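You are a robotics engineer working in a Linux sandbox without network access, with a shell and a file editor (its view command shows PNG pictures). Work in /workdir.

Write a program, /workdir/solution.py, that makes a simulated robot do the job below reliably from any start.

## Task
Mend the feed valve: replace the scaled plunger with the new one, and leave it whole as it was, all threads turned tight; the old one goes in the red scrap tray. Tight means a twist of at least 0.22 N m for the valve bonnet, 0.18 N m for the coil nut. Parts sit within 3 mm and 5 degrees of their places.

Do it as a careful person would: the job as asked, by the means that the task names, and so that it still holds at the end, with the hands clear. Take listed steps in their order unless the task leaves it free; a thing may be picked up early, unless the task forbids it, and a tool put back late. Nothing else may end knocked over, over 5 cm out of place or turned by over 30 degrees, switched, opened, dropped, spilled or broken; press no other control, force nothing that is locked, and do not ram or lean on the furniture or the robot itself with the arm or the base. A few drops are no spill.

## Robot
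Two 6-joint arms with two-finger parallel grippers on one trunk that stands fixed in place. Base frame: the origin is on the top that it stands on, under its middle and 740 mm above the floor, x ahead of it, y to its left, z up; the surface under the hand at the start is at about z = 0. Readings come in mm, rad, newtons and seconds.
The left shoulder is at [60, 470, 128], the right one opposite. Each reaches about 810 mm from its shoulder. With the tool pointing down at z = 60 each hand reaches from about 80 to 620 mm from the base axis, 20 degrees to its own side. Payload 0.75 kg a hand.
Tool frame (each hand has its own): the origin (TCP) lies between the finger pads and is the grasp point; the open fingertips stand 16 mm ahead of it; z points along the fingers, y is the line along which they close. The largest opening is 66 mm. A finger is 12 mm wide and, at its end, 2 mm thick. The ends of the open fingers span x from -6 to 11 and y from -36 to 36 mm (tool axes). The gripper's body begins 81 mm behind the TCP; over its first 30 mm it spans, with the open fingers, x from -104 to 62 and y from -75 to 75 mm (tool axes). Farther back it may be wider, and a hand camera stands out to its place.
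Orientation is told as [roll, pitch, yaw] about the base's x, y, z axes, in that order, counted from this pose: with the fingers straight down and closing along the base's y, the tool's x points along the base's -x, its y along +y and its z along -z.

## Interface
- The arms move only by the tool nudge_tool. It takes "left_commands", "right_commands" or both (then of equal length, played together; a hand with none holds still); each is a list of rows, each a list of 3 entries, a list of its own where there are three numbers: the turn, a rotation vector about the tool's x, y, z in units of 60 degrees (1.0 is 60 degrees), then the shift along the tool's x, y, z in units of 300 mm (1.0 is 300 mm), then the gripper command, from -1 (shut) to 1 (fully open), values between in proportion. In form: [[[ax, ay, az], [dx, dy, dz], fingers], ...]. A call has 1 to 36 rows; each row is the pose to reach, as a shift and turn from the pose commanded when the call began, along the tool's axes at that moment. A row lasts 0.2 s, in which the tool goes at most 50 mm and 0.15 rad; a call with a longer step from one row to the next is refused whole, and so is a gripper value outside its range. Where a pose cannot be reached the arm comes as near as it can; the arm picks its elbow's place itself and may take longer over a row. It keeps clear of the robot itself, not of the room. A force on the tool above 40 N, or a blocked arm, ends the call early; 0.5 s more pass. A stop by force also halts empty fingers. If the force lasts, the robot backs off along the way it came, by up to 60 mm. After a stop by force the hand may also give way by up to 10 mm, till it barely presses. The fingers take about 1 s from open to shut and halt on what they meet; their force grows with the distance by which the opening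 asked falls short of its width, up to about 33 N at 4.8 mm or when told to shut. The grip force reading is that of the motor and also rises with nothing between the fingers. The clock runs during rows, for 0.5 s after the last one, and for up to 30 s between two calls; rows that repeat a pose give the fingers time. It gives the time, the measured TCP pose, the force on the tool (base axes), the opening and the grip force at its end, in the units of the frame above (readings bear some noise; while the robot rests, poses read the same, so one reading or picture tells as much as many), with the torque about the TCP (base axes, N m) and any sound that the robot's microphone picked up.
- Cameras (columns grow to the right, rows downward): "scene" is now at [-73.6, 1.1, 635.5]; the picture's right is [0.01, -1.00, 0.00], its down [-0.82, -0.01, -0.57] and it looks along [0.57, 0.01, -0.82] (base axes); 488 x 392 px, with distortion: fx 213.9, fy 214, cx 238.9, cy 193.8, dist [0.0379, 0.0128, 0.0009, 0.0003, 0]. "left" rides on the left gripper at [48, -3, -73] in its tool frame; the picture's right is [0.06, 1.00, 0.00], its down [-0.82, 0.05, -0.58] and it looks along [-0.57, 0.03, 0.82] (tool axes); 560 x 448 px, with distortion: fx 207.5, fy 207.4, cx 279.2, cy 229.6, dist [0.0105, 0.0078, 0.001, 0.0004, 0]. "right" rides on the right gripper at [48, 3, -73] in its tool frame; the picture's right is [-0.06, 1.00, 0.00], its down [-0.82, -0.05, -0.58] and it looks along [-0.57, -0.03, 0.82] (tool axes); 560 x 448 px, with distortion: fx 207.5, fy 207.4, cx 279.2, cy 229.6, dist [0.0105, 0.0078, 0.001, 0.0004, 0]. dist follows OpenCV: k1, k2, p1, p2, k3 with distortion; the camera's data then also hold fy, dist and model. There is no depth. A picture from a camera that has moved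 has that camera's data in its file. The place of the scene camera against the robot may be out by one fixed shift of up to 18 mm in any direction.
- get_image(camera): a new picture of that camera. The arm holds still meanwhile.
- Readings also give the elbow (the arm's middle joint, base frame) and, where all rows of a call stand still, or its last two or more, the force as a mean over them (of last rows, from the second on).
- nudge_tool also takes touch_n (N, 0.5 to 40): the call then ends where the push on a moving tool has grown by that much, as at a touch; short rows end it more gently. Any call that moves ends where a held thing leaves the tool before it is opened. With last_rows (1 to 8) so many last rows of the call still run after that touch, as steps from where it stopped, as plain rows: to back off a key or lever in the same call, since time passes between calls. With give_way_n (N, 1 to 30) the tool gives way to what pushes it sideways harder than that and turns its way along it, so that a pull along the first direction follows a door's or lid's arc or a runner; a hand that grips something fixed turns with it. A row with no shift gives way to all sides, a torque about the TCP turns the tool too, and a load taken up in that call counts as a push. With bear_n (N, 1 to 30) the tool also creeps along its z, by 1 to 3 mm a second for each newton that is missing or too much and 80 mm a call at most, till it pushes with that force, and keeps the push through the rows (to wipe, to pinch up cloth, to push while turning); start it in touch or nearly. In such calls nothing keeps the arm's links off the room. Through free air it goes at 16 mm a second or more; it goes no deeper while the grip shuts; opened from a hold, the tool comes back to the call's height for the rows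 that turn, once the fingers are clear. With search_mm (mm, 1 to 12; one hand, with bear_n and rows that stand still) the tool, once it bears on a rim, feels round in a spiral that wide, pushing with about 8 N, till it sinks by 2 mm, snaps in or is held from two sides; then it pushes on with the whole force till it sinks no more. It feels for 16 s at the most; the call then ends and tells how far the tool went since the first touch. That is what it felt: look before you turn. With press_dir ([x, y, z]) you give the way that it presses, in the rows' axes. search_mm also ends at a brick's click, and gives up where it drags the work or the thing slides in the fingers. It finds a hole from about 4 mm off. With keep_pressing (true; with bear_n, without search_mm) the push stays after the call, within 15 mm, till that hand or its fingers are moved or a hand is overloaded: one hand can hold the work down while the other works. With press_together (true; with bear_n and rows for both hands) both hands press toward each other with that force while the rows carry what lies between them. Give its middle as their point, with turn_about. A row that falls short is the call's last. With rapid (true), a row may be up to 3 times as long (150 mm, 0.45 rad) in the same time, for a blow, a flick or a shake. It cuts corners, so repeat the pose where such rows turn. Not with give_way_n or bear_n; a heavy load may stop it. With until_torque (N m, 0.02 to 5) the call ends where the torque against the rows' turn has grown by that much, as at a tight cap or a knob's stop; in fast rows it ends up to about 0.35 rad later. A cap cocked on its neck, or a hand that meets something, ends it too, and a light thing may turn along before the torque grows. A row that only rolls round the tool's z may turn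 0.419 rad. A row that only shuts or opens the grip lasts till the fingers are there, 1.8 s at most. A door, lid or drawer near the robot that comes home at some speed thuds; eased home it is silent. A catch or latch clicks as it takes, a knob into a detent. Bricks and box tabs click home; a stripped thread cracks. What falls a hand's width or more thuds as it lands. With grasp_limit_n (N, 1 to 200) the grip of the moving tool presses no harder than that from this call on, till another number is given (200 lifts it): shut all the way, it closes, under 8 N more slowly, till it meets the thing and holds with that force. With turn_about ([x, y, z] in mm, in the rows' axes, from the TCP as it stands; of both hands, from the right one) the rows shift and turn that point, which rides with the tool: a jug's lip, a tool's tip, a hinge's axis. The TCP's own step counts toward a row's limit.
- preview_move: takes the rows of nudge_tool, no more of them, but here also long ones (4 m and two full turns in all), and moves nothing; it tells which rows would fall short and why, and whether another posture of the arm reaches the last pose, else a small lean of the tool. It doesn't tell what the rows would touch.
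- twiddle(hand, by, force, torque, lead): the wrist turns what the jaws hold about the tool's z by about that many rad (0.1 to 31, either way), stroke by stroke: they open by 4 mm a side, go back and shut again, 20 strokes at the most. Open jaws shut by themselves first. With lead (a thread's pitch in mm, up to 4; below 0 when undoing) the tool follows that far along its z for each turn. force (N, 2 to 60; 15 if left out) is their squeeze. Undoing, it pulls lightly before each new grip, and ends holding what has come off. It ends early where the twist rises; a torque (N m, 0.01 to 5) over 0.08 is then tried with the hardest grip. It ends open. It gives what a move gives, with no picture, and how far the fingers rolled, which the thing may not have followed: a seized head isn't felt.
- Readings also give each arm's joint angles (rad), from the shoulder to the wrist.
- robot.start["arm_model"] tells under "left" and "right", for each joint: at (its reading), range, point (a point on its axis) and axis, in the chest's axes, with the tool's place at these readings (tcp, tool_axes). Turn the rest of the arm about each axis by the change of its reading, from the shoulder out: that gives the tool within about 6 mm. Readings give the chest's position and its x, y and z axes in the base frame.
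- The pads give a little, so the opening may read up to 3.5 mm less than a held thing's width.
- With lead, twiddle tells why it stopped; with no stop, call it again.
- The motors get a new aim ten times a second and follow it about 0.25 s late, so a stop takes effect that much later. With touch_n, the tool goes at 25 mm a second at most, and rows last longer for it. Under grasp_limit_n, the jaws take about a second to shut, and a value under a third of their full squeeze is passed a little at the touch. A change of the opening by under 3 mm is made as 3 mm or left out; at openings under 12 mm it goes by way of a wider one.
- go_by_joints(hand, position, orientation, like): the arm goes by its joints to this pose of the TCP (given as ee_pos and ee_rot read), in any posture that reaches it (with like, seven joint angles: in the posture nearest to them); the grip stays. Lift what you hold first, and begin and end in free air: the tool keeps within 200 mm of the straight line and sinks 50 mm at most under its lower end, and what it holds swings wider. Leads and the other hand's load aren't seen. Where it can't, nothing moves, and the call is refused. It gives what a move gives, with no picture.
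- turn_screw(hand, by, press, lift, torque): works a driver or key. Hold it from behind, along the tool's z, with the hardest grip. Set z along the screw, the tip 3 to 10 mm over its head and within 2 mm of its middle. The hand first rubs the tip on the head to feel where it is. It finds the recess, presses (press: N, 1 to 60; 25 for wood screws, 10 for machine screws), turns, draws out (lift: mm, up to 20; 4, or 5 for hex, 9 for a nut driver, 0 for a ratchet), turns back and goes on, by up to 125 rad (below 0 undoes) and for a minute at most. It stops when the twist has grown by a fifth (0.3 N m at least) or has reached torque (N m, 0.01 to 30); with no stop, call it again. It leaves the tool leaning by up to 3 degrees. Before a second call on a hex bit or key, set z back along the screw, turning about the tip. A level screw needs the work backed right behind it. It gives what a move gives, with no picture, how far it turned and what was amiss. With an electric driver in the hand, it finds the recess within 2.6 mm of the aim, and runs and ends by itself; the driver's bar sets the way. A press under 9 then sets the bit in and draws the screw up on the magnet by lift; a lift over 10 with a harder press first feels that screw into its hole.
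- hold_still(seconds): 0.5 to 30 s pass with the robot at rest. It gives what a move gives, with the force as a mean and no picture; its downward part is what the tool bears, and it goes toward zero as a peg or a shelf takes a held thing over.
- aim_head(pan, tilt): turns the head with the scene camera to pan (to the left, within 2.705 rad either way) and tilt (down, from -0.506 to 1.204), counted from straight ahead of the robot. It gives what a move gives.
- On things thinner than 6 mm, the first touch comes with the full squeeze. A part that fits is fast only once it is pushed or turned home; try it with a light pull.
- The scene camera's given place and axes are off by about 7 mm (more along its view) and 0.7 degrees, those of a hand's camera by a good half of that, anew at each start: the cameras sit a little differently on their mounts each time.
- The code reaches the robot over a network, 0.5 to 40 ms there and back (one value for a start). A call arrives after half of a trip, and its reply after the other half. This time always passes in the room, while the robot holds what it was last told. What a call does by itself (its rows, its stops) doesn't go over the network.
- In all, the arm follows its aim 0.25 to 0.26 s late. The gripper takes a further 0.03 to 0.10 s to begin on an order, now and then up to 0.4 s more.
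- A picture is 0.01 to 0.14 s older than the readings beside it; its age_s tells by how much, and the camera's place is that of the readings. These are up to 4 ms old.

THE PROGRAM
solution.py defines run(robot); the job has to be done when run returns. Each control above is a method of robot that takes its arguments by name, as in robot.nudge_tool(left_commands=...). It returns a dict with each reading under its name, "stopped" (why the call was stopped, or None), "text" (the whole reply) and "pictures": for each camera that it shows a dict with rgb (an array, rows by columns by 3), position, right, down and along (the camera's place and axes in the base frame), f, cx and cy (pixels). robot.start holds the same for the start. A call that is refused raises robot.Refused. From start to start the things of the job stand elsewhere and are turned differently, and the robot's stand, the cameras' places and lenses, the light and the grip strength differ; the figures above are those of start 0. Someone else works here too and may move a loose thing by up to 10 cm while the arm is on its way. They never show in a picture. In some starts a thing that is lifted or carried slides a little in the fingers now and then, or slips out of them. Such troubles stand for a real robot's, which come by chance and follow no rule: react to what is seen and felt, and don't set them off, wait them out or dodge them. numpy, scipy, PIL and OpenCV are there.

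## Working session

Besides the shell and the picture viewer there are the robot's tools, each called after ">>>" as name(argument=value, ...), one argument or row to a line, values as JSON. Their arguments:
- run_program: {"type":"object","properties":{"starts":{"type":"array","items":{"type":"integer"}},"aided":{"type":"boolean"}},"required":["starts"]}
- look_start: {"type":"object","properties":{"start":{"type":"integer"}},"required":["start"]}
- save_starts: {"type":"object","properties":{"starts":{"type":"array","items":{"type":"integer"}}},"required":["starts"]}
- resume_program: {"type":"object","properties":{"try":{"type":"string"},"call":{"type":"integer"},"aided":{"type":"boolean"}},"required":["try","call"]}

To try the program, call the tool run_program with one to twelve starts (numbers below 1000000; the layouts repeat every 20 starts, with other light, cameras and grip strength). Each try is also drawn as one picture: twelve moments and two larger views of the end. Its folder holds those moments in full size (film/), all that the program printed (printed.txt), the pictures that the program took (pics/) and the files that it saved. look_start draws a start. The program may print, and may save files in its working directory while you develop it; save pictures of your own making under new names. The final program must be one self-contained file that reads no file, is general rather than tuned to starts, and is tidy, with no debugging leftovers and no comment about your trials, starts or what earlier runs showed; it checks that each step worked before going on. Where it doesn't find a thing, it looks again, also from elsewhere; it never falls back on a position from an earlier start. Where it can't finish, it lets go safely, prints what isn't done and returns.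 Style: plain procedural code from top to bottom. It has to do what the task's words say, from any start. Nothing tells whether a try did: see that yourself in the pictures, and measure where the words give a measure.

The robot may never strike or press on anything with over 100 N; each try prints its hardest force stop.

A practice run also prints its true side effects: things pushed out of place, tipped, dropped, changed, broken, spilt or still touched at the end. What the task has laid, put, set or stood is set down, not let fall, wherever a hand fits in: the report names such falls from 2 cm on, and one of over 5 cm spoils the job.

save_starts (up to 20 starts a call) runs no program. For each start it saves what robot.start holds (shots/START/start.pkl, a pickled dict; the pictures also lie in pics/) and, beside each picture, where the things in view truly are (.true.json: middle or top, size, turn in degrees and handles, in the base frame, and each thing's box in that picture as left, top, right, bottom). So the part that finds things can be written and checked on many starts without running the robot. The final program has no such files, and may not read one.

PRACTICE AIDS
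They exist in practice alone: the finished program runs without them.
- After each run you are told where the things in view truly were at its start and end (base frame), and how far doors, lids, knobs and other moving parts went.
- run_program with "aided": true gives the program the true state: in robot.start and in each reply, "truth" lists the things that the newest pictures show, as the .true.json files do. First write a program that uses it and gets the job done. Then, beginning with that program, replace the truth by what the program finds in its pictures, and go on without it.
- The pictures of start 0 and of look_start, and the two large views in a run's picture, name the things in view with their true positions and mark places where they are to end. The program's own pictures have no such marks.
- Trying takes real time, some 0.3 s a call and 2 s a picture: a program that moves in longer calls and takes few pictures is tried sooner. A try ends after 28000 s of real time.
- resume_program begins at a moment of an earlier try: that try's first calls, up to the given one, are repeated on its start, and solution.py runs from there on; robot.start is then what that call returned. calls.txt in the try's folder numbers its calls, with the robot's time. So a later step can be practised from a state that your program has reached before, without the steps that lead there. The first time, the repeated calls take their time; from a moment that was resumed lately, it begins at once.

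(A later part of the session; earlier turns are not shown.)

```bash
cd /workdir && cat runs/021_start0/trace.txt | tail -60 && wc -l src/*.py dev/*.py
```

```text
[88] inspect r+nut nut = True boa 0.60 bod 0.78 coi 0.89 was 1.00 nut 0.91 at [  0.4  -0.5 136.9] tilt [0.2 0. ] inhand [-0.4 -0.3 -0.8]
[91] inspect r+nut nut = True boa 0.63 bod 0.83 coi 0.86 was 1.00 nut 0.96 at [ -1.5   0.1 153.2] tilt [0.4 0.1] inhand [-0.2 -0.4 -1.1]
[91] > park r+nut
[93] is_bare r+nut = True [  30 -135]
[93] > set_down r+nut
[95] inspect r+nut nut = True boa 0.78 bod 0.65 nut 0.69 at [  30.8 -134.8   27.5] tilt [0.2 0.1] inhand [-0.5 -0.4 -1.2]
[99] > take_off r washer
[102] inspect r washer = True boa 0.69 bod 0.75 bon 0.65 coi 0.87 was 1.00 at [ -0.4   0.1 123.3] tilt [-0.1  0. ]
[104] inspect r washer = True boa 0.68 bod 0.75 bon 0.82 coi 0.91 was 0.89 at [ -0.7   0.  123.2] tilt [-0.1  0. ]
[108] take_hold r washer = True 34.7
[109] inspect r+washer washer = True boa 0.64 bod 0.73 bon 0.70 coi 0.91 was 0.87 at [ -0.7   0.3 123. ] tilt [-0.3  0. ] inhand [ 3.  -0.2  0.8]
[112] inspect r+washer washer = True boa 0.66 bod 0.76 coi 0.81 was 1.00 at [ -0.7   0.3 151.4] tilt [0.7 0.2] inhand [ 2.7 -0.3  2.1]
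[112] > park r+washer
[114] is_bare r+washer = True [ 120 -135]
[114] > set_down r+washer
[116] inspect r+washer washer = True boa 1.00 was 0.93 at [ 121.8 -133.7   28.7] tilt [-0.  -0.1] inhand [ 2.1 -0.2  2.6]
[120] > take_off r coil
[123] inspect r coil = True boa 0.69 bod 0.77 bon 0.63 coi 0.87 at [-0.2  0.1 78.4] tilt [ 0. -0.]
[125] inspect r coil = True boa 0.69 bod 0.74 bon 0.36 coi 0.82 at [-0.3  0.1 78.7] tilt [-0. -0.]
[128] take_hold r coil = True 43.4
[129] inspect r+coil coil = True boa 0.68 bod 0.74 bon 0.49 coi 0.89 at [-0.2  0.3 78.9] tilt [-0.3 -0. ] inhand [ 4.4 -0.2 -0.2]
[132] inspect r+coil coil = True boa 0.58 bod 0.63 bon 0.78 coi 0.96 at [  0.1  -0.8 151.4] tilt [0.3 0.4] inhand [ 4.4 -0.2 -0.3]
[132] > park r+coil
[134] is_bare r+coil = True [  75 -210]
[134] > set_down r+coil
[136] inspect r+coil coil = True boa 0.99 coi 0.95 at [  75.7 -208.7   27.3] tilt [ 0.2 -0.1] inhand [ 4.4 -0.2 -0.2]
[140] > take_off r bonnet
[143] inspect r bonnet = True boa 0.66 bod 0.81 bon 0.71 at [-0.2  0.1 58.1] tilt [-0.1  0. ]
[145] inspect r bonnet = True boa 0.65 bod 0.70 bon 0.59 at [-0.5  0.  58.1] tilt [-0.1  0. ]
[145] > unscrew r bonnet
[175] inspect r bonnet = True boa 0.37 bod 0.63 bon 0.63 at [-0.4  0.1 64.1] tilt [-0.  0.]
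[177] take_hold r bonnet = True 41.3
[178] inspect r+bonnet bonnet = True boa 0.69 bod 0.76 bon 0.50 at [-0.6  0.8 64.3] tilt [ 0.4 -0.5] inhand [ 1.5 -0.2  2. ]
[181] inspect r+bonnet bonnet = True boa 0.63 bod 0.79 bon 0.51 at [ -1.5  -0.  116.7] tilt [1.  0.6] inhand [ 1.7 -0.3  2. ]
[181] > park r+bonnet
[183] is_bare r+bonnet = True [  15 -285]
[183] > set_down r+bonnet
[185] inspect r+bonnet bonnet = True boa 0.99 bon 0.61 at [  14.4 -285.3   27.7] tilt [-0.   0.4] inhand [ 2.1 -0.2  1.5]
[190] > take_off l old plunger
[193] inspect l old plunger = True boa 0.86 bod 0.81 old 0.83 at [-0.3  0.7 60. ] tilt [-0.2  0.2]
[195] inspect l old plunger = True boa 0.81 bod 0.78 old 0.71 at [-0.6  1.  60.2] tilt [-0.3  0.6]
[196] take_hold l old plunger = True 12.8
[197] inspect l+old plunger old plunger = True boa 0.80 bod 0.78 old 0.67 at [-0.8  1.9 59.2] tilt [-0.2  0.9] inhand [ 5.6  0.1 -1.6]
[200] inspect l+old plunger old plunger = True boa 0.81 bod 0.78 old 0.51 at [ 0.4 -0.1 84.6] tilt [-0.4 -0. ] inhand [ 5.5 -0.  -1.5]
[200] > scrap l+old plunger
[202] spot_tray l+old plunger = True [ 50.75 227.5 ]
[202] > set_down l+old plunger
[204] inspect l+old plunger old plunger = True boa 0.72 old 0.69 at [ 50.1 207.8  30.7] tilt [0.3 0.3] inhand [ 5.   0.3 -0.7]
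[209] > fit_part r new plunger
[209] > pick_up r new plunger
[212] spot r new plunger = True boa 0.90 bod 0.82 new 0.53 at [ -83.9 -217.8   12. ] tilt [ 0. -0.]
[214] inspect r new plunger = True boa 0.81 bod 0.76 new 0.53 at [ -83.9 -217.8   12. ] tilt [0. 0.]
[216] take_hold r new plunger = True 12.6
[217] inspect r+new plunger new plunger = True boa 0.74 bod 0.68 new 0.45 at [ -83.1 -218.4   12. ] tilt [-0.6  0.2] inhand [4.8 0.2 0.2]
[217] > put_on r+new plunger
[219] inspect r+new plunger new plunger = True boa 0.67 bod 0.76 new 0.63 at [ -1.    0.2 112.4] tilt [-0.2 -0.5] inhand [4.7 0.3 0.2]
[221] inspect r+new plunger new plunger = True boa 0.69 bod 0.73 new 0.63 at [-1.   0.4 78.1] tilt [-0.2 -0.4] inhand [4.6 0.2 0.4]
[226] lower_in r+new plunger = True at [-0.2  0.9 58. ] tilt [-0. -0.] inhand [4.6 0.2 0.4]
[227] inspect r+new plunger new plunger = True boa 0.63 bod 0.74 new 0.81 at [ 0.8  0.5 58.2] tilt [-0.1 -0.2] inhand [ 4.8 -0.3  0.2]
[231] inspect r new plunger = True boa 0.73 bod 0.76 new 0.52 at [ 1.4  0.2 54.1] tilt [-0.3  0.2]
    62 src/10_math.py
   143 src/20_shapes.py
   147 src/30_vision.py
   114 src/40_arm.py
   190 src/50_look.py
   131 src/55_find.py
   180 src/60_move.py
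   203 src/70_handle.py
   245 src/80_job.py
    33 dev/ba.py
    21 dev/base0.py
    52 dev/base1.py
    26 dev/exp1.py
    24 dev/exp2.py
    12 dev/exp3.py
    22 dev/full.py
    40 dev/geo.py
    43 dev/geo0.py
    37 dev/hook.py
   128 dev/lib1.py
    20 dev/mont.py
  1415 dev/sol.py
    16 dev/t_all.py
    25 dev/t_ba.py
    15 dev/t_ba2.py
    13 dev/t_fit.py
    29 dev/t_fk.py
    15 dev/t_hold.py
    23 dev/t_hyst.py
    24 dev/t_kin.py
    35 dev/t_kin2.py
    21 dev/t_tip.py
   159 dev/vis0.py
    13 dev/zoom.py
  3676 total
```

```bash
cd /workdir && cat src/10_math.py src/20_shapes.py src/30_vision.py
```

```text
import math

import cv2
import numpy as np
from scipy.spatial.transform import Rotation

inv = np.linalg.inv
norm = np.linalg.norm


# ---------------------------------------------------------------- frames

def rot(v):
    return cv2.Rodrigues(np.asarray(v, float))[0]


def rotvec(R):
    return Rotation.from_matrix(R[:3, :3]).as_rotvec()


def frame(p=(0, 0, 0), R=np.eye(3)):
    M = np.eye(4)
    M[:3, :3], M[:3, 3] = R, p
    return M


def twist(d):
    return frame(d[:3], rot(d[3:]))


def untwist(M):
    return np.r_[M[:3, 3], rotvec(M)]


def apply(M, P):
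    return np.asarray(P, float) @ M[:3, :3].T + M[:3, 3]


def upright(x, y, z, yaw=0.0):
    return frame((x, y, z), rot((0, 0, yaw)))


def raised(M, dz):
    return frame((0, 0, dz)) @ M


def yaw_of(M):
    return math.atan2(-M[0, 1], M[1, 1])


def wrap(a):
    return (a + math.pi) % (2 * math.pi) - math.pi


DOWN = np.diag([-1.0, 1.0, -1.0])


def pointing(yaw=0.0, lean=0.0):
    """Tool axes for fingers that point down, leaning forward by `lean`."""
    return rot((0, 0, yaw)) @ rot((0, -lean, 0)) @ DOWN


# ---------------------------------------------------------------- shapes
# A shape is a list of convex solids. Each solid keeps its faces (to hide what
# lies behind it) and points along its edges (to be matched with a picture).
# Edge letters: t = top rim, b = bottom rim, v = sides.

def prism(foot, z0, z1, top=None, at=np.eye(4), edges="tbv", creases="", fillet=0.0,
          side_fillet=None, step=2.0, counts=None, name=""):
    n = len(foot)
    lo = np.c_[foot, np.full(n, z0)]
    hi = np.c_[foot if top is None else top, np.full(n, z1)]
    side = np.cross(np.roll(lo, -1, 0) - lo, hi - lo)
    side /= norm(side, axis=1)[:, None]
    normals = np.vstack([side, (0, 0, -1), (0, 0, 1)])
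    offsets = np.r_[(side * lo).sum(1), -z0, z1]
    side_fillet = fillet if side_fillet is None else side_fillet
    rows, made = [], []
    for i in range(n):
        j = (i + 1) % n
        for kind, a, b, other, radius in (("t", hi[i], hi[j], normals[-1], fillet),
                                          ("b", lo[i], lo[j], normals[-2], fillet),
                                          ("v", lo[i], hi[i], side[i - 1], side_fillet)):
            if kind not in edges:
                continue
            length = norm(b - a)
            count = counts[len(made)] if counts else max(1, round(length / step))
            made.append(count)
            span = 1 - min(0.5, 2 * (max(fillet, side_fillet) + 0.8) / length) if n < 9 else 1
            core = (a + b) / 2 - (side[i] + other) / (1 + side[i] @ other) * radius
            for u in ((np.arange(count) + 0.5) / count - 0.5) * span:
                rows.append(np.r_[core + u * (b - a), (b - a) / length, side[i], other,
                                  radius, kind in creases, "tbv".index(kind)])
    E = np.array(rows).reshape(-1, 15)
    E[:, :3] = apply(at, E[:, :3])
    for c in (3, 6, 9):
        E[:, c:c + 3] = E[:, c:c + 3] @ at[:3, :3].T
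    normals = normals @ at[:3, :3].T
    return dict(nrm=normals, off=offsets + normals @ at[:3, 3], E=E, cnt=made, name=name)


def oblong(x0, x1, y0, y1):
    (x0, x1), (y0, y1) = sorted((x0, x1)), sorted((y0, y1))
    return np.array([(x0, y0), (x1, y0), (x1, y1), (x0, y1)], float)


def polygon(radius, sides, phase=0.0):
    a = np.arange(sides) * 2 * math.pi / sides + phase
    return np.c_[np.cos(a), np.sin(a)] * radius


def box(x0, x1, y0, y1, z0, z1, **options):
    return prism(oblong(x0, x1, y0, y1), z0, z1, **options)


def rod(radius, z0, z1, sides=32, top_radius=None, phase=0.0, **options):
    top = None if top_radius is None else polygon(top_radius, sides, phase)
    return prism(polygon(radius, sides, phase), min(z0, z1), max(z0, z1), top=top,
                 side_fillet=0.0, **options)


def board_shape():
    solids = [box(-170, 170, -420, 420, 0, 12, edges="t", step=10, fillet=2.2, name="board")]
    for a in (-1, 1):
        for b in (-1, 1):
            solids += [box(a * 7.7, a * 50, b * 50.5, b * 64.8, 12, 20.5, edges="t", step=4, name="cleat"),
                       box(a * 35.7, a * 50, b * 23, b * 50.5, 12, 20.5, edges="t", step=4, name="cleat2"),
                       rod(3.5, 19.5, 22.5, 12, at=frame((a * 42.8, b * 57.7, 0)), edges="t", creases="t", name="screw")]
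    return solids + [rod(14.9, 12, 26.8, at=frame((-30, -170, 0)), edges="")]


def body_shape():
    ports = frame((0, 0, 37.4), rot((-math.pi / 2, 0, 0)))
    solids = [box(-34.9, 34.9, -49.8, 49.8, 12, 15.4, edges="t", step=4, name="plate"),
              box(-20, 20, -23.8, 23.8, 15.4, 53.6, step=3, fillet=5.3, name="block"),
              box(-20.1, -19, -15.3, 15.3, 28.7, 42, creases="tbv", step=3, name="flow"),
              rod(20.5, 53, 58, edges=""), rod(14.8, 58, 73.5, edges="tv", creases="t"), hole(9.0, 73.5)]
    for b in (-1, 1):
        solids += [rod(15.7, b * 36.4, b * 53.9, 6, phase=math.pi / 6, at=ports, creases="v", name="hex"),
                   rod(9.1, b * 53.9, b * 61.8, 24, at=ports, name="cap"),
                   rod(12.2, b * 23.8, b * 36.4, 24, at=ports, edges="v", name="neck")]
    return solids


def finger_shape(opening, whole=False):
    """The two fingertips in the tool frame, or the whole fingers with a margin."""
    z, k, m = (-62, 2.6, 1.2) if whole else (-14, 1.0, 0.0)
    solids = []
    for b in (-1, 1):
        y = opening / 2
        tip = oblong(-1 - m, 8.6 + m, b * (y - m / 2), b * (y + 2.5 + m))
        root = oblong(-1 - 5.1 * k - m, 8.6 + 6.7 * k + m, b * (y - m / 2), b * (y + 2.5 + 10.6 * k + 3 * m))
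        solids.append(prism(root, z, 16 + m, top=tip, edges="" if whole else "tv", step=1.5, name="tip"))
    return solids


def hole(radius, z):
    return rod(radius, z - 0.1, z + 0.1, 20, edges="t", creases="t")


def plunger_shape():
    return [rod(6.9, 58.5, 100, 24, creases="t"), rod(6.9, 100, 101.5, 24, top_radius=5.5, edges=""),
            rod(3.5, 101.5, 110.5, 16, edges="tv")]


# Each part's frame is that of the board when the part is in its place.
SHAPES = {
    "board": board_shape(),
    "body": body_shape(),
    "bonnet": [rod(21.2, 58, 78.8, 48, edges="tv"), rod(9.95, 78.8, 118, edges="v", step=3),
               rod(9.95, 118, 120.6, top_radius=8, edges="t"), rod(3.9, 120.6, 143.7, 20, edges="tv", creases="t")],
    "coil": [box(-22.1, 22.1, -21.9, 21.9, 78.6, 121.8, fillet=0.5, side_fillet=4.6),
             box(-22.2, -21, -15.4, 15.4, 88.2, 111.5, creases="tbv", step=3)],
    "washer": [rod(17.95, 121.8, 129.4, 48, fillet=0.5)],
    "nut": [rod(14.15, 133.4, 143.5, 40, fillet=0.5), hole(4.1, 143.5)],
    "old plunger": plunger_shape(),
    "new plunger": plunger_shape(),
    "tray": [box(-50, 50, -65, 65, 12, 40, step=10)],
}

# bottom: its lowest point; grip: the height of the TCP that holds it; off: how far its axis then
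# lies along the tool's x; entry: the top of what it goes onto or into. Threaded parts have the
# travel (mm) and turn (rad) of their thread, and the twist that counts as tight (N m).
PLUNGER = dict(bottom=58.5, width=14, grip=99, off=4, entry=74)
PARTS = {
    "nut": dict(bottom=129.7, width=28.3, grip=149.5, off=0, entry=145, travel=7.8, turn=39.0, tight=0.18),
    "washer": dict(bottom=121.8, width=36, grip=139.7, off=3, entry=145),
    "coil": dict(bottom=78.6, width=44, grip=103, off=4, entry=145),
    "bonnet": dict(bottom=58, width=43, grip=79, off=0, entry=111, travel=6.0, turn=18.8, tight=0.22),
    "old plunger": PLUNGER,
    "new plunger": PLUNGER,
}
# Rings that tell a standing part: colour, height, inner and outer radius, weight.
PLUNGER_MARKS = [("steel", 102, 0, 6, 1), ("steel", 102, 10, 15, -1), ("brass", 70, 0, 25, -2)]
MARKS = {
    "nut": [("brass", 143.5, 6, 12.5, 1), ("brass", 143.5, 17, 22, -1)],
    "washer": [("green", 129.4, 7, 16, 1), ("green", 129.4, 20, 25, -1)],
    "coil": [("black", 121.8, 12, 20, 1), ("black", 121.8, 33, 38, -1)],
    "bonnet": [("brass", 78.8, 13, 19.5, 0.7), ("steel", 120.6, 0, 8, 0.5), ("brass", 78.8, 27, 32, -0.7)],
    "old plunger": PLUNGER_MARKS,
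    "new plunger": PLUNGER_MARKS,
}
BOARD_TOP, TRAY_FLOOR = 12.0, 16.0


# ---------------------------------------------------------------- pictures

def prepare(picture):
    """Add brightness and two colour differences, in which edges are sought."""
    cam = dict(picture)
    x = 20 * np.sqrt(cv2.GaussianBlur(cam["rgb"].astype(np.float32), (0, 0), 0.6) + 8)
    cam["tones"] = np.dstack([x.mean(2), 1.6 * (x[..., 0] - x[..., 1]), 1.3 * (x[..., 1] - x[..., 2])])
    cam["size"] = np.array(cam["rgb"].shape[1::-1])
    return cam


def given_pose(cam):
    axes = np.array([cam["right"], cam["down"], cam["along"]]).T
    return frame(cam["position"], Rotation.from_matrix(axes).as_matrix())


def project(cam, P):
    z = np.maximum(P[..., 2], 1.0)
    x, y = P[..., 0] / z, P[..., 1] / z
    r2 = np.minimum(x * x + y * y, 4)
    k1, k2, p1, p2, k3 = cam["dist"]
    g = 1 + r2 * (k1 + r2 * (k2 + r2 * k3))
    return np.stack([(x * g + 2 * p1 * x * y + p2 * (r2 + 2 * x * x)) * cam["f"] + cam["cx"],
                     (y * g + p1 * (r2 + 2 * y * y) + 2 * p2 * x * y) * cam["fy"] + cam["cy"]], -1)


def entry(solid, eye, rays):
    """How far along each ray from the eye it enters the solid (inf: it misses)."""
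    slope = rays @ solid["nrm"].T
    slope[np.abs(slope) < 1e-9] = 1e-9
    t = (solid["off"] - 0.05 - solid["nrm"] @ eye) / slope
    first = np.where(slope < 0, t, -np.inf).max(1)
    last = np.where(slope > 0, t, np.inf).min(1)
    return np.where((first < last) & (last > 0), first, np.inf)


def outline(cam, shape, M, others=()):
    """Edge points of a shape at pose M (camera frame) that nothing hides.

    Columns: point, direction along the edge, outward direction, solid."""
    eye = inv(M)[:3, 3]
    found = []
    for i, solid in enumerate(shape):
        E = solid["E"]
        a = ((eye - E[:, :3]) * E[:, 6:9]).sum(1)
        b = ((eye - E[:, :3]) * E[:, 9:12]).sum(1)
        rim = a * b < 0
        k = np.nonzero(rim | ((a > 0) & (b > 0) & (E[:, 13] > 0)))[0]
        out = E[k, 6:9] * np.where(rim, abs(b), 1)[k, None] + E[k, 9:12] * np.where(rim, abs(a), 1)[k, None]
        out /= norm(out, axis=1)[:, None]
        found.append(np.c_[E[k, :3] + out * E[k, 12:13], E[k, 3:6], out, np.full(len(k), i), k, rim[k], E[k, 14]])
    O = np.vstack(found)
    P = apply(M, O[:, :3])
    uv = project(cam, P)
    inside = (P[:, 2] > 15) & ((uv > 5) & (uv < cam["size"] - 6)).all(1)
    O, P = O[inside], P[inside]
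    seen = np.ones(len(O), bool)
    limit = 1 - 0.4 / norm(P, axis=1)
    for solids, pose in [(shape, M), *others]:
        back = inv(pose)
        rays = P @ back[:3, :3].T
        for i, solid in enumerate(solids):
            hidden = entry(solid, back[:3, 3], rays) < limit
            seen &= ~(hidden & (O[:, 9] != i)) if pose is M else ~hidden
    return O[seen]


def across(cam, M, O):
    """Pixels of edge points, and unit vectors across their edges (outward)."""
    P = apply(M, O[:, :3])
    uv = project(cam, P)
    t = project(cam, P + 0.3 * O[:, 3:6] @ M[:3, :3].T) - uv
    n = t[:, ::-1] * (-1, 1) / (norm(t, axis=1)[:, None] + 1e-9)
    out = project(cam, P + 0.3 * O[:, 6:9] @ M[:3, :3].T) - uv
    return uv, n * np.where((out * n).sum(1) < 0, -1, 1)[:, None]


def match_edges(cam, M, O, reach):
    """For each edge point the picture's edge within about `reach` pixels, and its weight."""
    uv, n = across(cam, M, O)
    half = math.ceil(2.5 * reach) + 1.5
    s = np.arange(-half, half + 0.1, 0.5)
    profile = 0
    for k in (-1, 0, 1):
        g = (uv[:, None] + s[None, :, None] * n[:, None] + k * (n[:, ::-1] * (1, -1))[:, None]).astype(np.float32)
        profile += cv2.remap(cam["tones"], g[..., 0], g[..., 1], cv2.INTER_CUBIC,
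                             borderMode=cv2.BORDER_REPLICATE) / 3
    m, s = norm(profile[:, 2:] - profile[:, :-2], axis=2), s[1:-1]
    peak = (m[:, 1:-1] >= m[:, :-2]) & (m[:, 1:-1] > m[:, 2:])
    merit = np.sqrt(m[:, 1:-1]) * peak * np.exp(-0.5 * (s[1:-1] / (1.3 * reach)) ** 2)
    i, k = np.arange(len(O)), merit.argmax(1) + 1
    a, b, c = m[i, k - 1], m[i, k], m[i, k + 1]
    weight = np.clip((b - 3) / 9, 0, 1) * peak.any(1)
    shift = np.where(weight > 0, s[k] + 0.25 * (a - c) / np.minimum(a - 2 * b + c, -1e-6), 0)
    return uv + shift[:, None] * n, n, weight


def edge_maps(cam):
    """Edge strength of the picture for eight directions."""
    if "maps" not in cam:
        tones = cv2.GaussianBlur(cam["tones"], (0, 0), 0.8)
        gx, gy = cv2.Sobel(tones, -1, 1, 0) / 8, cv2.Sobel(tones, -1, 0, 1) / 8
        total = np.sqrt((gx * gx + gy * gy).sum(2)) + 1e-3
        maps = []
        for a in np.arange(8) * math.pi / 8:
            m = np.minimum(total / 10, 1) * (norm(gx * math.cos(a) + gy * math.sin(a), axis=2) / total) ** 6
            m = cv2.GaussianBlur(cv2.dilate(m, np.ones((3, 3))), (0, 0), 1.2)
            maps.append(m - 0.7 * cv2.blur(m, (21, 21)))
        cam["maps"] = np.array(maps)
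    return cam["maps"]


def likeliest(cam, M, O, poses, count, apart=4.0):
    """Of many poses near M, the few distinct ones whose edges best lie on the picture's."""
    O = O[::max(1, len(O) // 160)]
    maps = edge_maps(cam)
    n = across(cam, M, O)[1]
    way = np.round(np.arctan2(n[:, 1], n[:, 0]) / (math.pi / 8)).astype(int) % 8
    scores, marks = [], []
    for k in range(0, len(poses), 400):
        some = poses[k:k + 400]
        uv = project(cam, O[:, :3] @ some[:, :3, :3].transpose(0, 2, 1) + some[:, None, :3, 3])
        u = np.clip(np.round(uv).astype(int), 0, cam["size"] - 1)
        scores.append((maps[way, u[..., 1], u[..., 0]] * (abs(u - uv) < 1).all(2)).mean(1))
        marks.append(uv[:, ::max(1, len(O) // 8)])
    scores, marks = np.concatenate(scores), np.concatenate(marks)
    best = []
    for _ in range(count):
        i = scores.argmax()
        best.append(poses[i])
        scores[norm(marks - marks[i], axis=2).mean(1) < apart] = -9
    return best


def grid(x=(0,), y=(0,), z=(0,), rx=(0,), ry=(0,), rz=(0,)):
    """All small moves with these shifts (mm) and turns (degrees)."""
    g = np.array(np.meshgrid(x, y, z, rx, ry, rz), float).reshape(6, -1).T
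    moves = np.tile(np.eye(4), (len(g), 1, 1))
    moves[:, :3, 3] = g[:, :3]
    moves[:, :3, :3] = Rotation.from_rotvec(np.radians(g[:, 3:])).as_matrix()
    return moves


def spread(half, step):
    return np.arange(-round(half / step), round(half / step) + 1) * step
```

```bash
cd /workdir && cat src/40_arm.py src/50_look.py
```

```text
# ---------------------------------------------------------------- arm model
# The joint readings are off by some degrees, so each arm carries a vector of
# errors that every picture of its camera refines.

JOINTS = [0, 1, 3, 4, 5, 6]
BASE, OFFSET, SAG, PLAY, MOUNT = slice(0, 6), slice(6, 12), slice(12, 18), slice(18, 24), slice(24, 30)
DEGREE = math.pi / 180
PLAY_SIGMA = np.array([0.1, 0.1, 0.15, 0.2, 0.2, 0.3]) * DEGREE
ERROR_SIGMA = np.r_[15, 15, 1, 0.002, 0.002, 0.02,
                    np.array([2, 1, 1.5, 3.5, 2, 3.5]) * DEGREE,
                    np.array([0.01, 0.7, 1.5, 1.5, 1.5, 0.01]) * DEGREE,
                    PLAY_SIGMA, 3, 3, 3, np.full(3, 0.3 * DEGREE)]

ARMS = {}
THINGS = {}
NOW = {}


def read_pose(reply, hand):
    R = Rotation.from_euler("xyz", reply[hand + "_ee_rot"]).as_matrix()
    return frame(reply[hand + "_ee_pos"], R @ DOWN)


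def note(reply):
    NOW["reply"] = reply
    for hand, arm in ARMS.items():
        arm["q"] = np.array(reply[hand + "_joint angles"])[JOINTS]
        arm["width"] = reply[hand + "_grip_width"]
    return reply


def set_up_arm(start, hand):
    model, chest = start["arm_model"][hand], np.array(start["chest position"])
    axes = np.array(model["axis"])[JOINTS]
    ARMS[hand] = dict(
        hand=hand, zero=np.array(model["at"])[JOINTS], axes=axes / norm(axes, axis=1)[:, None],
        points=np.array(model["point"])[JOINTS] + chest, limits=np.array(model["range"])[JOINTS],
        tool=frame(model["tcp"] + chest, Rotation.from_matrix(np.array(model["tool_axes"]).T).as_matrix()),
        mount=inv(read_pose(start, hand)) @ given_pose(start["pictures"][hand]),
        errors=np.zeros(30), cover=np.diag(ERROR_SIGMA ** 2), lead=np.zeros((2, 6)), grip=1.0, holds=None,
        looked_from=np.zeros(6))


def forward(arm, q):
    """Tool pose and Jacobian of the ideal arm in the base frame."""
    M, axes, points = np.eye(4), [], []
    for axis, point, angle in zip(arm["axes"], arm["points"], q - arm["zero"]):
        axes.append(M[:3, :3] @ axis)
        points.append(apply(M, point))
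        R = rot(axis * angle)
        M = M @ frame(point - R @ point, R)
    M = M @ arm["tool"]
    return M, np.vstack([np.cross(axes, M[:3, 3] - np.array(points)).T, np.array(axes).T])


def gravity_load(arm, q):
    M, J = forward(arm, q)
    return (J[3:].T @ np.cross(M[:3, 2], (0, 0, 100)) - J[2]) / 500


def tool_pose(arm, q=None, errors=None):
    """Where the tool truly is, in the board's frame, at these joint readings."""
    q = arm["q"] if q is None else q
    e = arm["errors"] if errors is None else errors
    true_q = q + e[OFFSET] + e[PLAY] + e[SAG] * gravity_load(arm, q)
    return twist(e[BASE]) @ NOW["base"] @ forward(arm, true_q)[0]


def mount_pose(arm, errors=None):
    return arm["mount"] @ twist((arm["errors"] if errors is None else errors)[MOUNT])


def camera_pose(arm, errors=None):
    return tool_pose(arm, None, errors) @ mount_pose(arm, errors)


def true_jacobian(arm, q):
    J, R = forward(arm, q + arm["errors"][OFFSET])[1], NOW["base"][:3, :3]
    return np.vstack([R @ J[:3], R @ J[3:]])


def shoulder(arm):
    return apply(twist(arm["errors"][BASE]) @ NOW["base"], arm["points"][1])


def reaching(arm, p):
    """The direction from the shoulder to a point, and the least lean of the tool that reaches it with ease."""
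    d = np.asarray(p, float) - shoulder(arm)
    lean = 0.0
    while lean < 1.2 and math.hypot(norm(d[:2]) - 200 * math.sin(lean), d[2] + 200 * math.cos(lean)) > 572:
        lean += 0.02
    return math.atan2(d[1], d[0]), lean


def hovering(arm, p, yaw=0.0):
    """A tool pose at this point, as nearly upright as the arm's reach allows."""
    outward, lean = reaching(arm, p)
    return frame(p, pointing(outward, lean) @ rot((0, 0, outward - yaw)))


def joints_for(arm, goal, q):
    """Joint readings at which the tool is truly at the goal, or None."""
    low, high = arm["limits"].T + np.outer((1, -1), (0.03, 0.03, 0.12, 0.03, 0.03, 0.03))
    for _ in range(40):
        M = tool_pose(arm, q)
        miss = np.r_[goal[:3, 3] - M[:3, 3], 200 * rotvec(goal[:3, :3] @ M[:3, :3].T)]
        if abs(miss).max() < 0.02:
            return q
        J = true_jacobian(arm, q) * np.array([[1], [1], [1], [200], [200], [200]])
        step = np.linalg.solve(J.T @ J + 4 * np.eye(6), J.T @ miss)
        q = np.clip(q + step * min(1, 0.4 / abs(step).max()), low, high)
    return None


# ---------------------------------------------------------------- looking
# THINGS holds each thing's pose: in the board's frame or, while a hand holds
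# it, in that hand's tool frame. One fit moves the arm's errors and the things'
# poses together until the shapes' edges lie on the picture's.

FIXED = (1e-3,) * 3 + (1e-5,) * 3
IN_NEST = (0.25, 0.25, 1e-3, 1e-5, 1e-5, 0.004)
ON_VALVE = (0.3, 0.3, 0.3, 0.002, 0.002, 0.02)
STANDING = (3, 3, 0.05, 1e-4, 1e-4, 0.1)
IN_HAND = (2, 2, 2, 0.04, 0.04, 0.05)


def add_thing(name, pose, freedom, shape=None):
    THINGS[name] = dict(shape=SHAPES[shape or name], pose=pose, freedom=freedom, hand=None)


def place_of(name):
    thing = THINGS[name]
    return tool_pose(ARMS[thing["hand"]]) @ thing["pose"] if thing["hand"] else thing["pose"]


def view_of(arm, errors, poses):
    """Shapes and their poses in the arm's camera."""
    to_camera, from_tool = inv(camera_pose(arm, errors)), inv(mount_pose(arm, errors))
    view = {name: (THINGS[name]["shape"], (from_tool if THINGS[name]["hand"] else to_camera) @ pose)
            for name, pose in poses.items()}
    view["fingers"] = (NOW["fingers"], from_tool)
    view["tips"] = (NOW["tips"], from_tool)
    return view


def poses_for(arm):
    return {name: thing["pose"] for name, thing in THINGS.items() if thing["hand"] in (None, arm["hand"])}


def outline_in(cam, view, name):
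    others = [view[other] for other in view if other not in (name, "tips")] if name != "tips" else []
    return outline(cam, *view[name], others)


def fit(arm, cam, names, reaches, errors=None, poses=None):
    """Fit the named things and the arm's errors to one picture, from an optional first guess."""
    errors = arm["errors"] if errors is None else errors
    poses = {**poses_for(arm), **(poses or {})}
    anchors = dict(poses)
    loose = [name for name in names if name in THINGS]
    prior = np.zeros((30 + 6 * len(loose),) * 2)
    prior[:30, :30] = inv(arm["cover"])
    prior[30:, 30:] = np.diag(np.array([THINGS[name]["freedom"] for name in loose], float).ravel() ** -2)
    steps = np.diag(ERROR_SIGMA / 100)
    here, mounted = inv(camera_pose(arm, errors)), inv(mount_pose(arm, errors))
    by_arm = np.array([untwist(here @ camera_pose(arm, errors + s)) / s.sum() for s in steps]).T
    by_mount = np.array([untwist(mounted @ mount_pose(arm, errors + s)) / s.sum() for s in steps]).T
    for turn, reach in enumerate(reaches):
        view = view_of(arm, errors, poses)
        if turn % 2 == 0:
            outlines = {name: outline_in(cam, view, name) for name in names}
            outlines = {name: O for name, O in outlines.items() if len(O) > 5}
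        matches = {name: match_edges(cam, view[name][1], O, reach) for name, O in outlines.items()}
        for _ in range(3):
            view = view_of(arm, errors, poses)
            moved = np.concatenate([errors - arm["errors"]] + [untwist(inv(anchors[n]) @ poses[n]) for n in loose])
            H, slope, quality, misses = prior.copy(), prior @ moved, dict.fromkeys(names, 0.0), {}
            for name, (target, n, weight) in matches.items():
                X, M = outlines[name][:, :3], view[name][1]
                P = apply(M, X)
                miss = ((project(cam, P) - target) * n).sum(1)
                g = np.c_[n, -(n * P[:, :2]).sum(1) / P[:, 2]] * cam["f"] / P[:, 2:]
                J = np.zeros((len(X), len(H)))
                rides = name == "tips" or THINGS[name]["hand"]
                J[:, :30] = -np.c_[g, np.cross(P, g)] @ (by_mount if rides else by_arm)
                if name in loose:
                    k = 30 + 6 * loose.index(name)
                    J[:, k:k + 6] = np.c_[g @ M[:3, :3], np.cross(X, g @ M[:3, :3])]
                w = weight / (1 + (miss / (0.45 * reach)) ** 2) ** 2
                H += (J.T * w) @ J
                slope += (J.T * w) @ miss
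                quality[name] = float((weight * (abs(miss) < 0.8)).mean())
                misses[name] = miss
            step = -np.linalg.solve(H, slope)
            errors = errors + step[:30]
            for k, name in enumerate(loose):
                poses[name] = poses[name] @ twist(step[30 + 6 * k:36 + 6 * k])
    return dict(errors=errors, poses=poses, cover=inv(H)[:30, :30], quality=quality,
                count={name: len(outlines.get(name, ())) for name in names},
                outlines=outlines, matches=matches, misses=misses)


def accept(arm, result, names=None):
    arm["errors"], arm["cover"] = result["errors"], result["cover"]
    for name in result["quality"] if names is None else names:
        if name in THINGS:
            THINGS[name]["pose"] = result["poses"][name]


def snap(robot, arm):
    """Take a picture. The joints' play is no longer known where they have moved."""
    cam = prepare(robot.get_image(camera=arm["hand"])["pictures"][arm["hand"]])
    keep = np.ones(30)
    keep[PLAY] = 0.9 * np.exp(-abs(arm["q"] - arm["looked_from"]) / 0.15)
    arm["errors"] = arm["errors"] * keep
    arm["cover"] = arm["cover"] * np.outer(keep, keep) + np.diag((1 - keep ** 2) * ERROR_SIGMA ** 2)
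    arm["looked_from"] = arm["q"]
    NOW["fingers"], NOW["tips"] = finger_shape(arm["width"], whole=True), finger_shape(arm["width"])
    return cam


def errors_for(arm, camera):
    """The likeliest errors of the arm that put its camera at this pose."""
    errors = arm["errors"]
    for _ in range(3):
        here = inv(camera_pose(arm, errors))
        J = np.array([untwist(here @ camera_pose(arm, errors + s)) / s.sum() for s in np.diag(ERROR_SIGMA / 100)]).T
        gain = arm["cover"] @ J.T @ inv(J @ arm["cover"] @ J.T + np.diag([25] * 3 + [1e-7] * 3))
        errors = errors + gain @ untwist(here @ camera)
    return errors


def landmarks():
    return [name for name, thing in THINGS.items() if thing["freedom"] in (FIXED, IN_NEST, ON_VALVE)]


def fixtures(arm):
    """The landmarks, where the camera is near enough to the valve to see them well."""
    return landmarks() if norm(tool_pose(arm)[:2, 3]) < 260 else ["board"]


def overall(result):
    counts = result["count"]
    return sum(result["quality"][n] * counts[n] for n in counts) / max(30, sum(counts.values()))


def take_bearings(arm, cam, wide=False):
    """Find the camera's true pose from the board and the valve. Tells whether that worked."""
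    names = landmarks()
    result = fit(arm, cam, names, (3, 2, 1.5, 1))
    if wide or overall(result) < 0.6:
        view = view_of(arm, arm["errors"], poses_for(arm))
        M, edges = view["board"][1], []
        for name in names:
            O, P = outline_in(cam, view, name), THINGS[name]["pose"]
            edges.append(np.c_[apply(P, O[:, :3]), O[:, 3:6] @ P[:3, :3].T, O[:, 6:9] @ P[:3, :3].T])
        if len(np.vstack(edges)) < 20:
            return False
        half = 13 if wide else 4
        turns = grid(rx=spread(half, 0.8), ry=spread(half, 0.8), rz=spread(0.7 * half, 2))
        for guess in likeliest(cam, M, np.vstack(edges), turns @ M, 5 if wide else 2):
            other = fit(arm, cam, names, (5, 4, 3, 2, 1.5, 1), errors_for(arm, inv(guess)))
            result = max(result, other, key=overall)
    report(arm, cam, result)
    if overall(result) < 0.5:
        return False
    accept(arm, result)
    return True


def find_fingertips(arm, cam):
    """Find how the camera sits on the hand."""
    shape, M = view_of(arm, arm["errors"], {})["tips"]
    results = []
    for guess in likeliest(cam, M, outline(cam, shape, M), M @ grid(*[spread(9, 1)] * 3), 3):
        errors = arm["errors"].copy()
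        errors[MOUNT] = untwist(inv(arm["mount"]) @ inv(guess))
        results.append(fit(arm, cam, ["tips"], (3, 2, 1.5, 1), errors))
    result = max(results, key=overall)
    report(arm, cam, result)
    if overall(result) < 0.75:
        return False
    accept(arm, result)
    return True


def find_board(picture):
    """The board's pose in the base frame from a picture of the scene camera, and how well it fits."""
    cam = prepare(picture)
    to_camera = inv(given_pose(cam))
    shape = [solid for name in ("board", "body", "coil", "washer", "nut") for solid in SHAPES[name]]
    best = None
    M = to_camera @ frame((350, 0, 0))
    O = outline(cam, shape, M)
    rim = O[:, 9] == 0
    O = np.vstack([O[rim][::2], O[~rim][::max(1, (~rim).sum() // 60)]])
    guesses = M @ grid(spread(120, 6), spread(240, 6), rz=spread(12, 3))
    return inv(to_camera) @ likeliest(cam, M, O, guesses, 1)[0]


def report(arm, cam, result):
    pass
```

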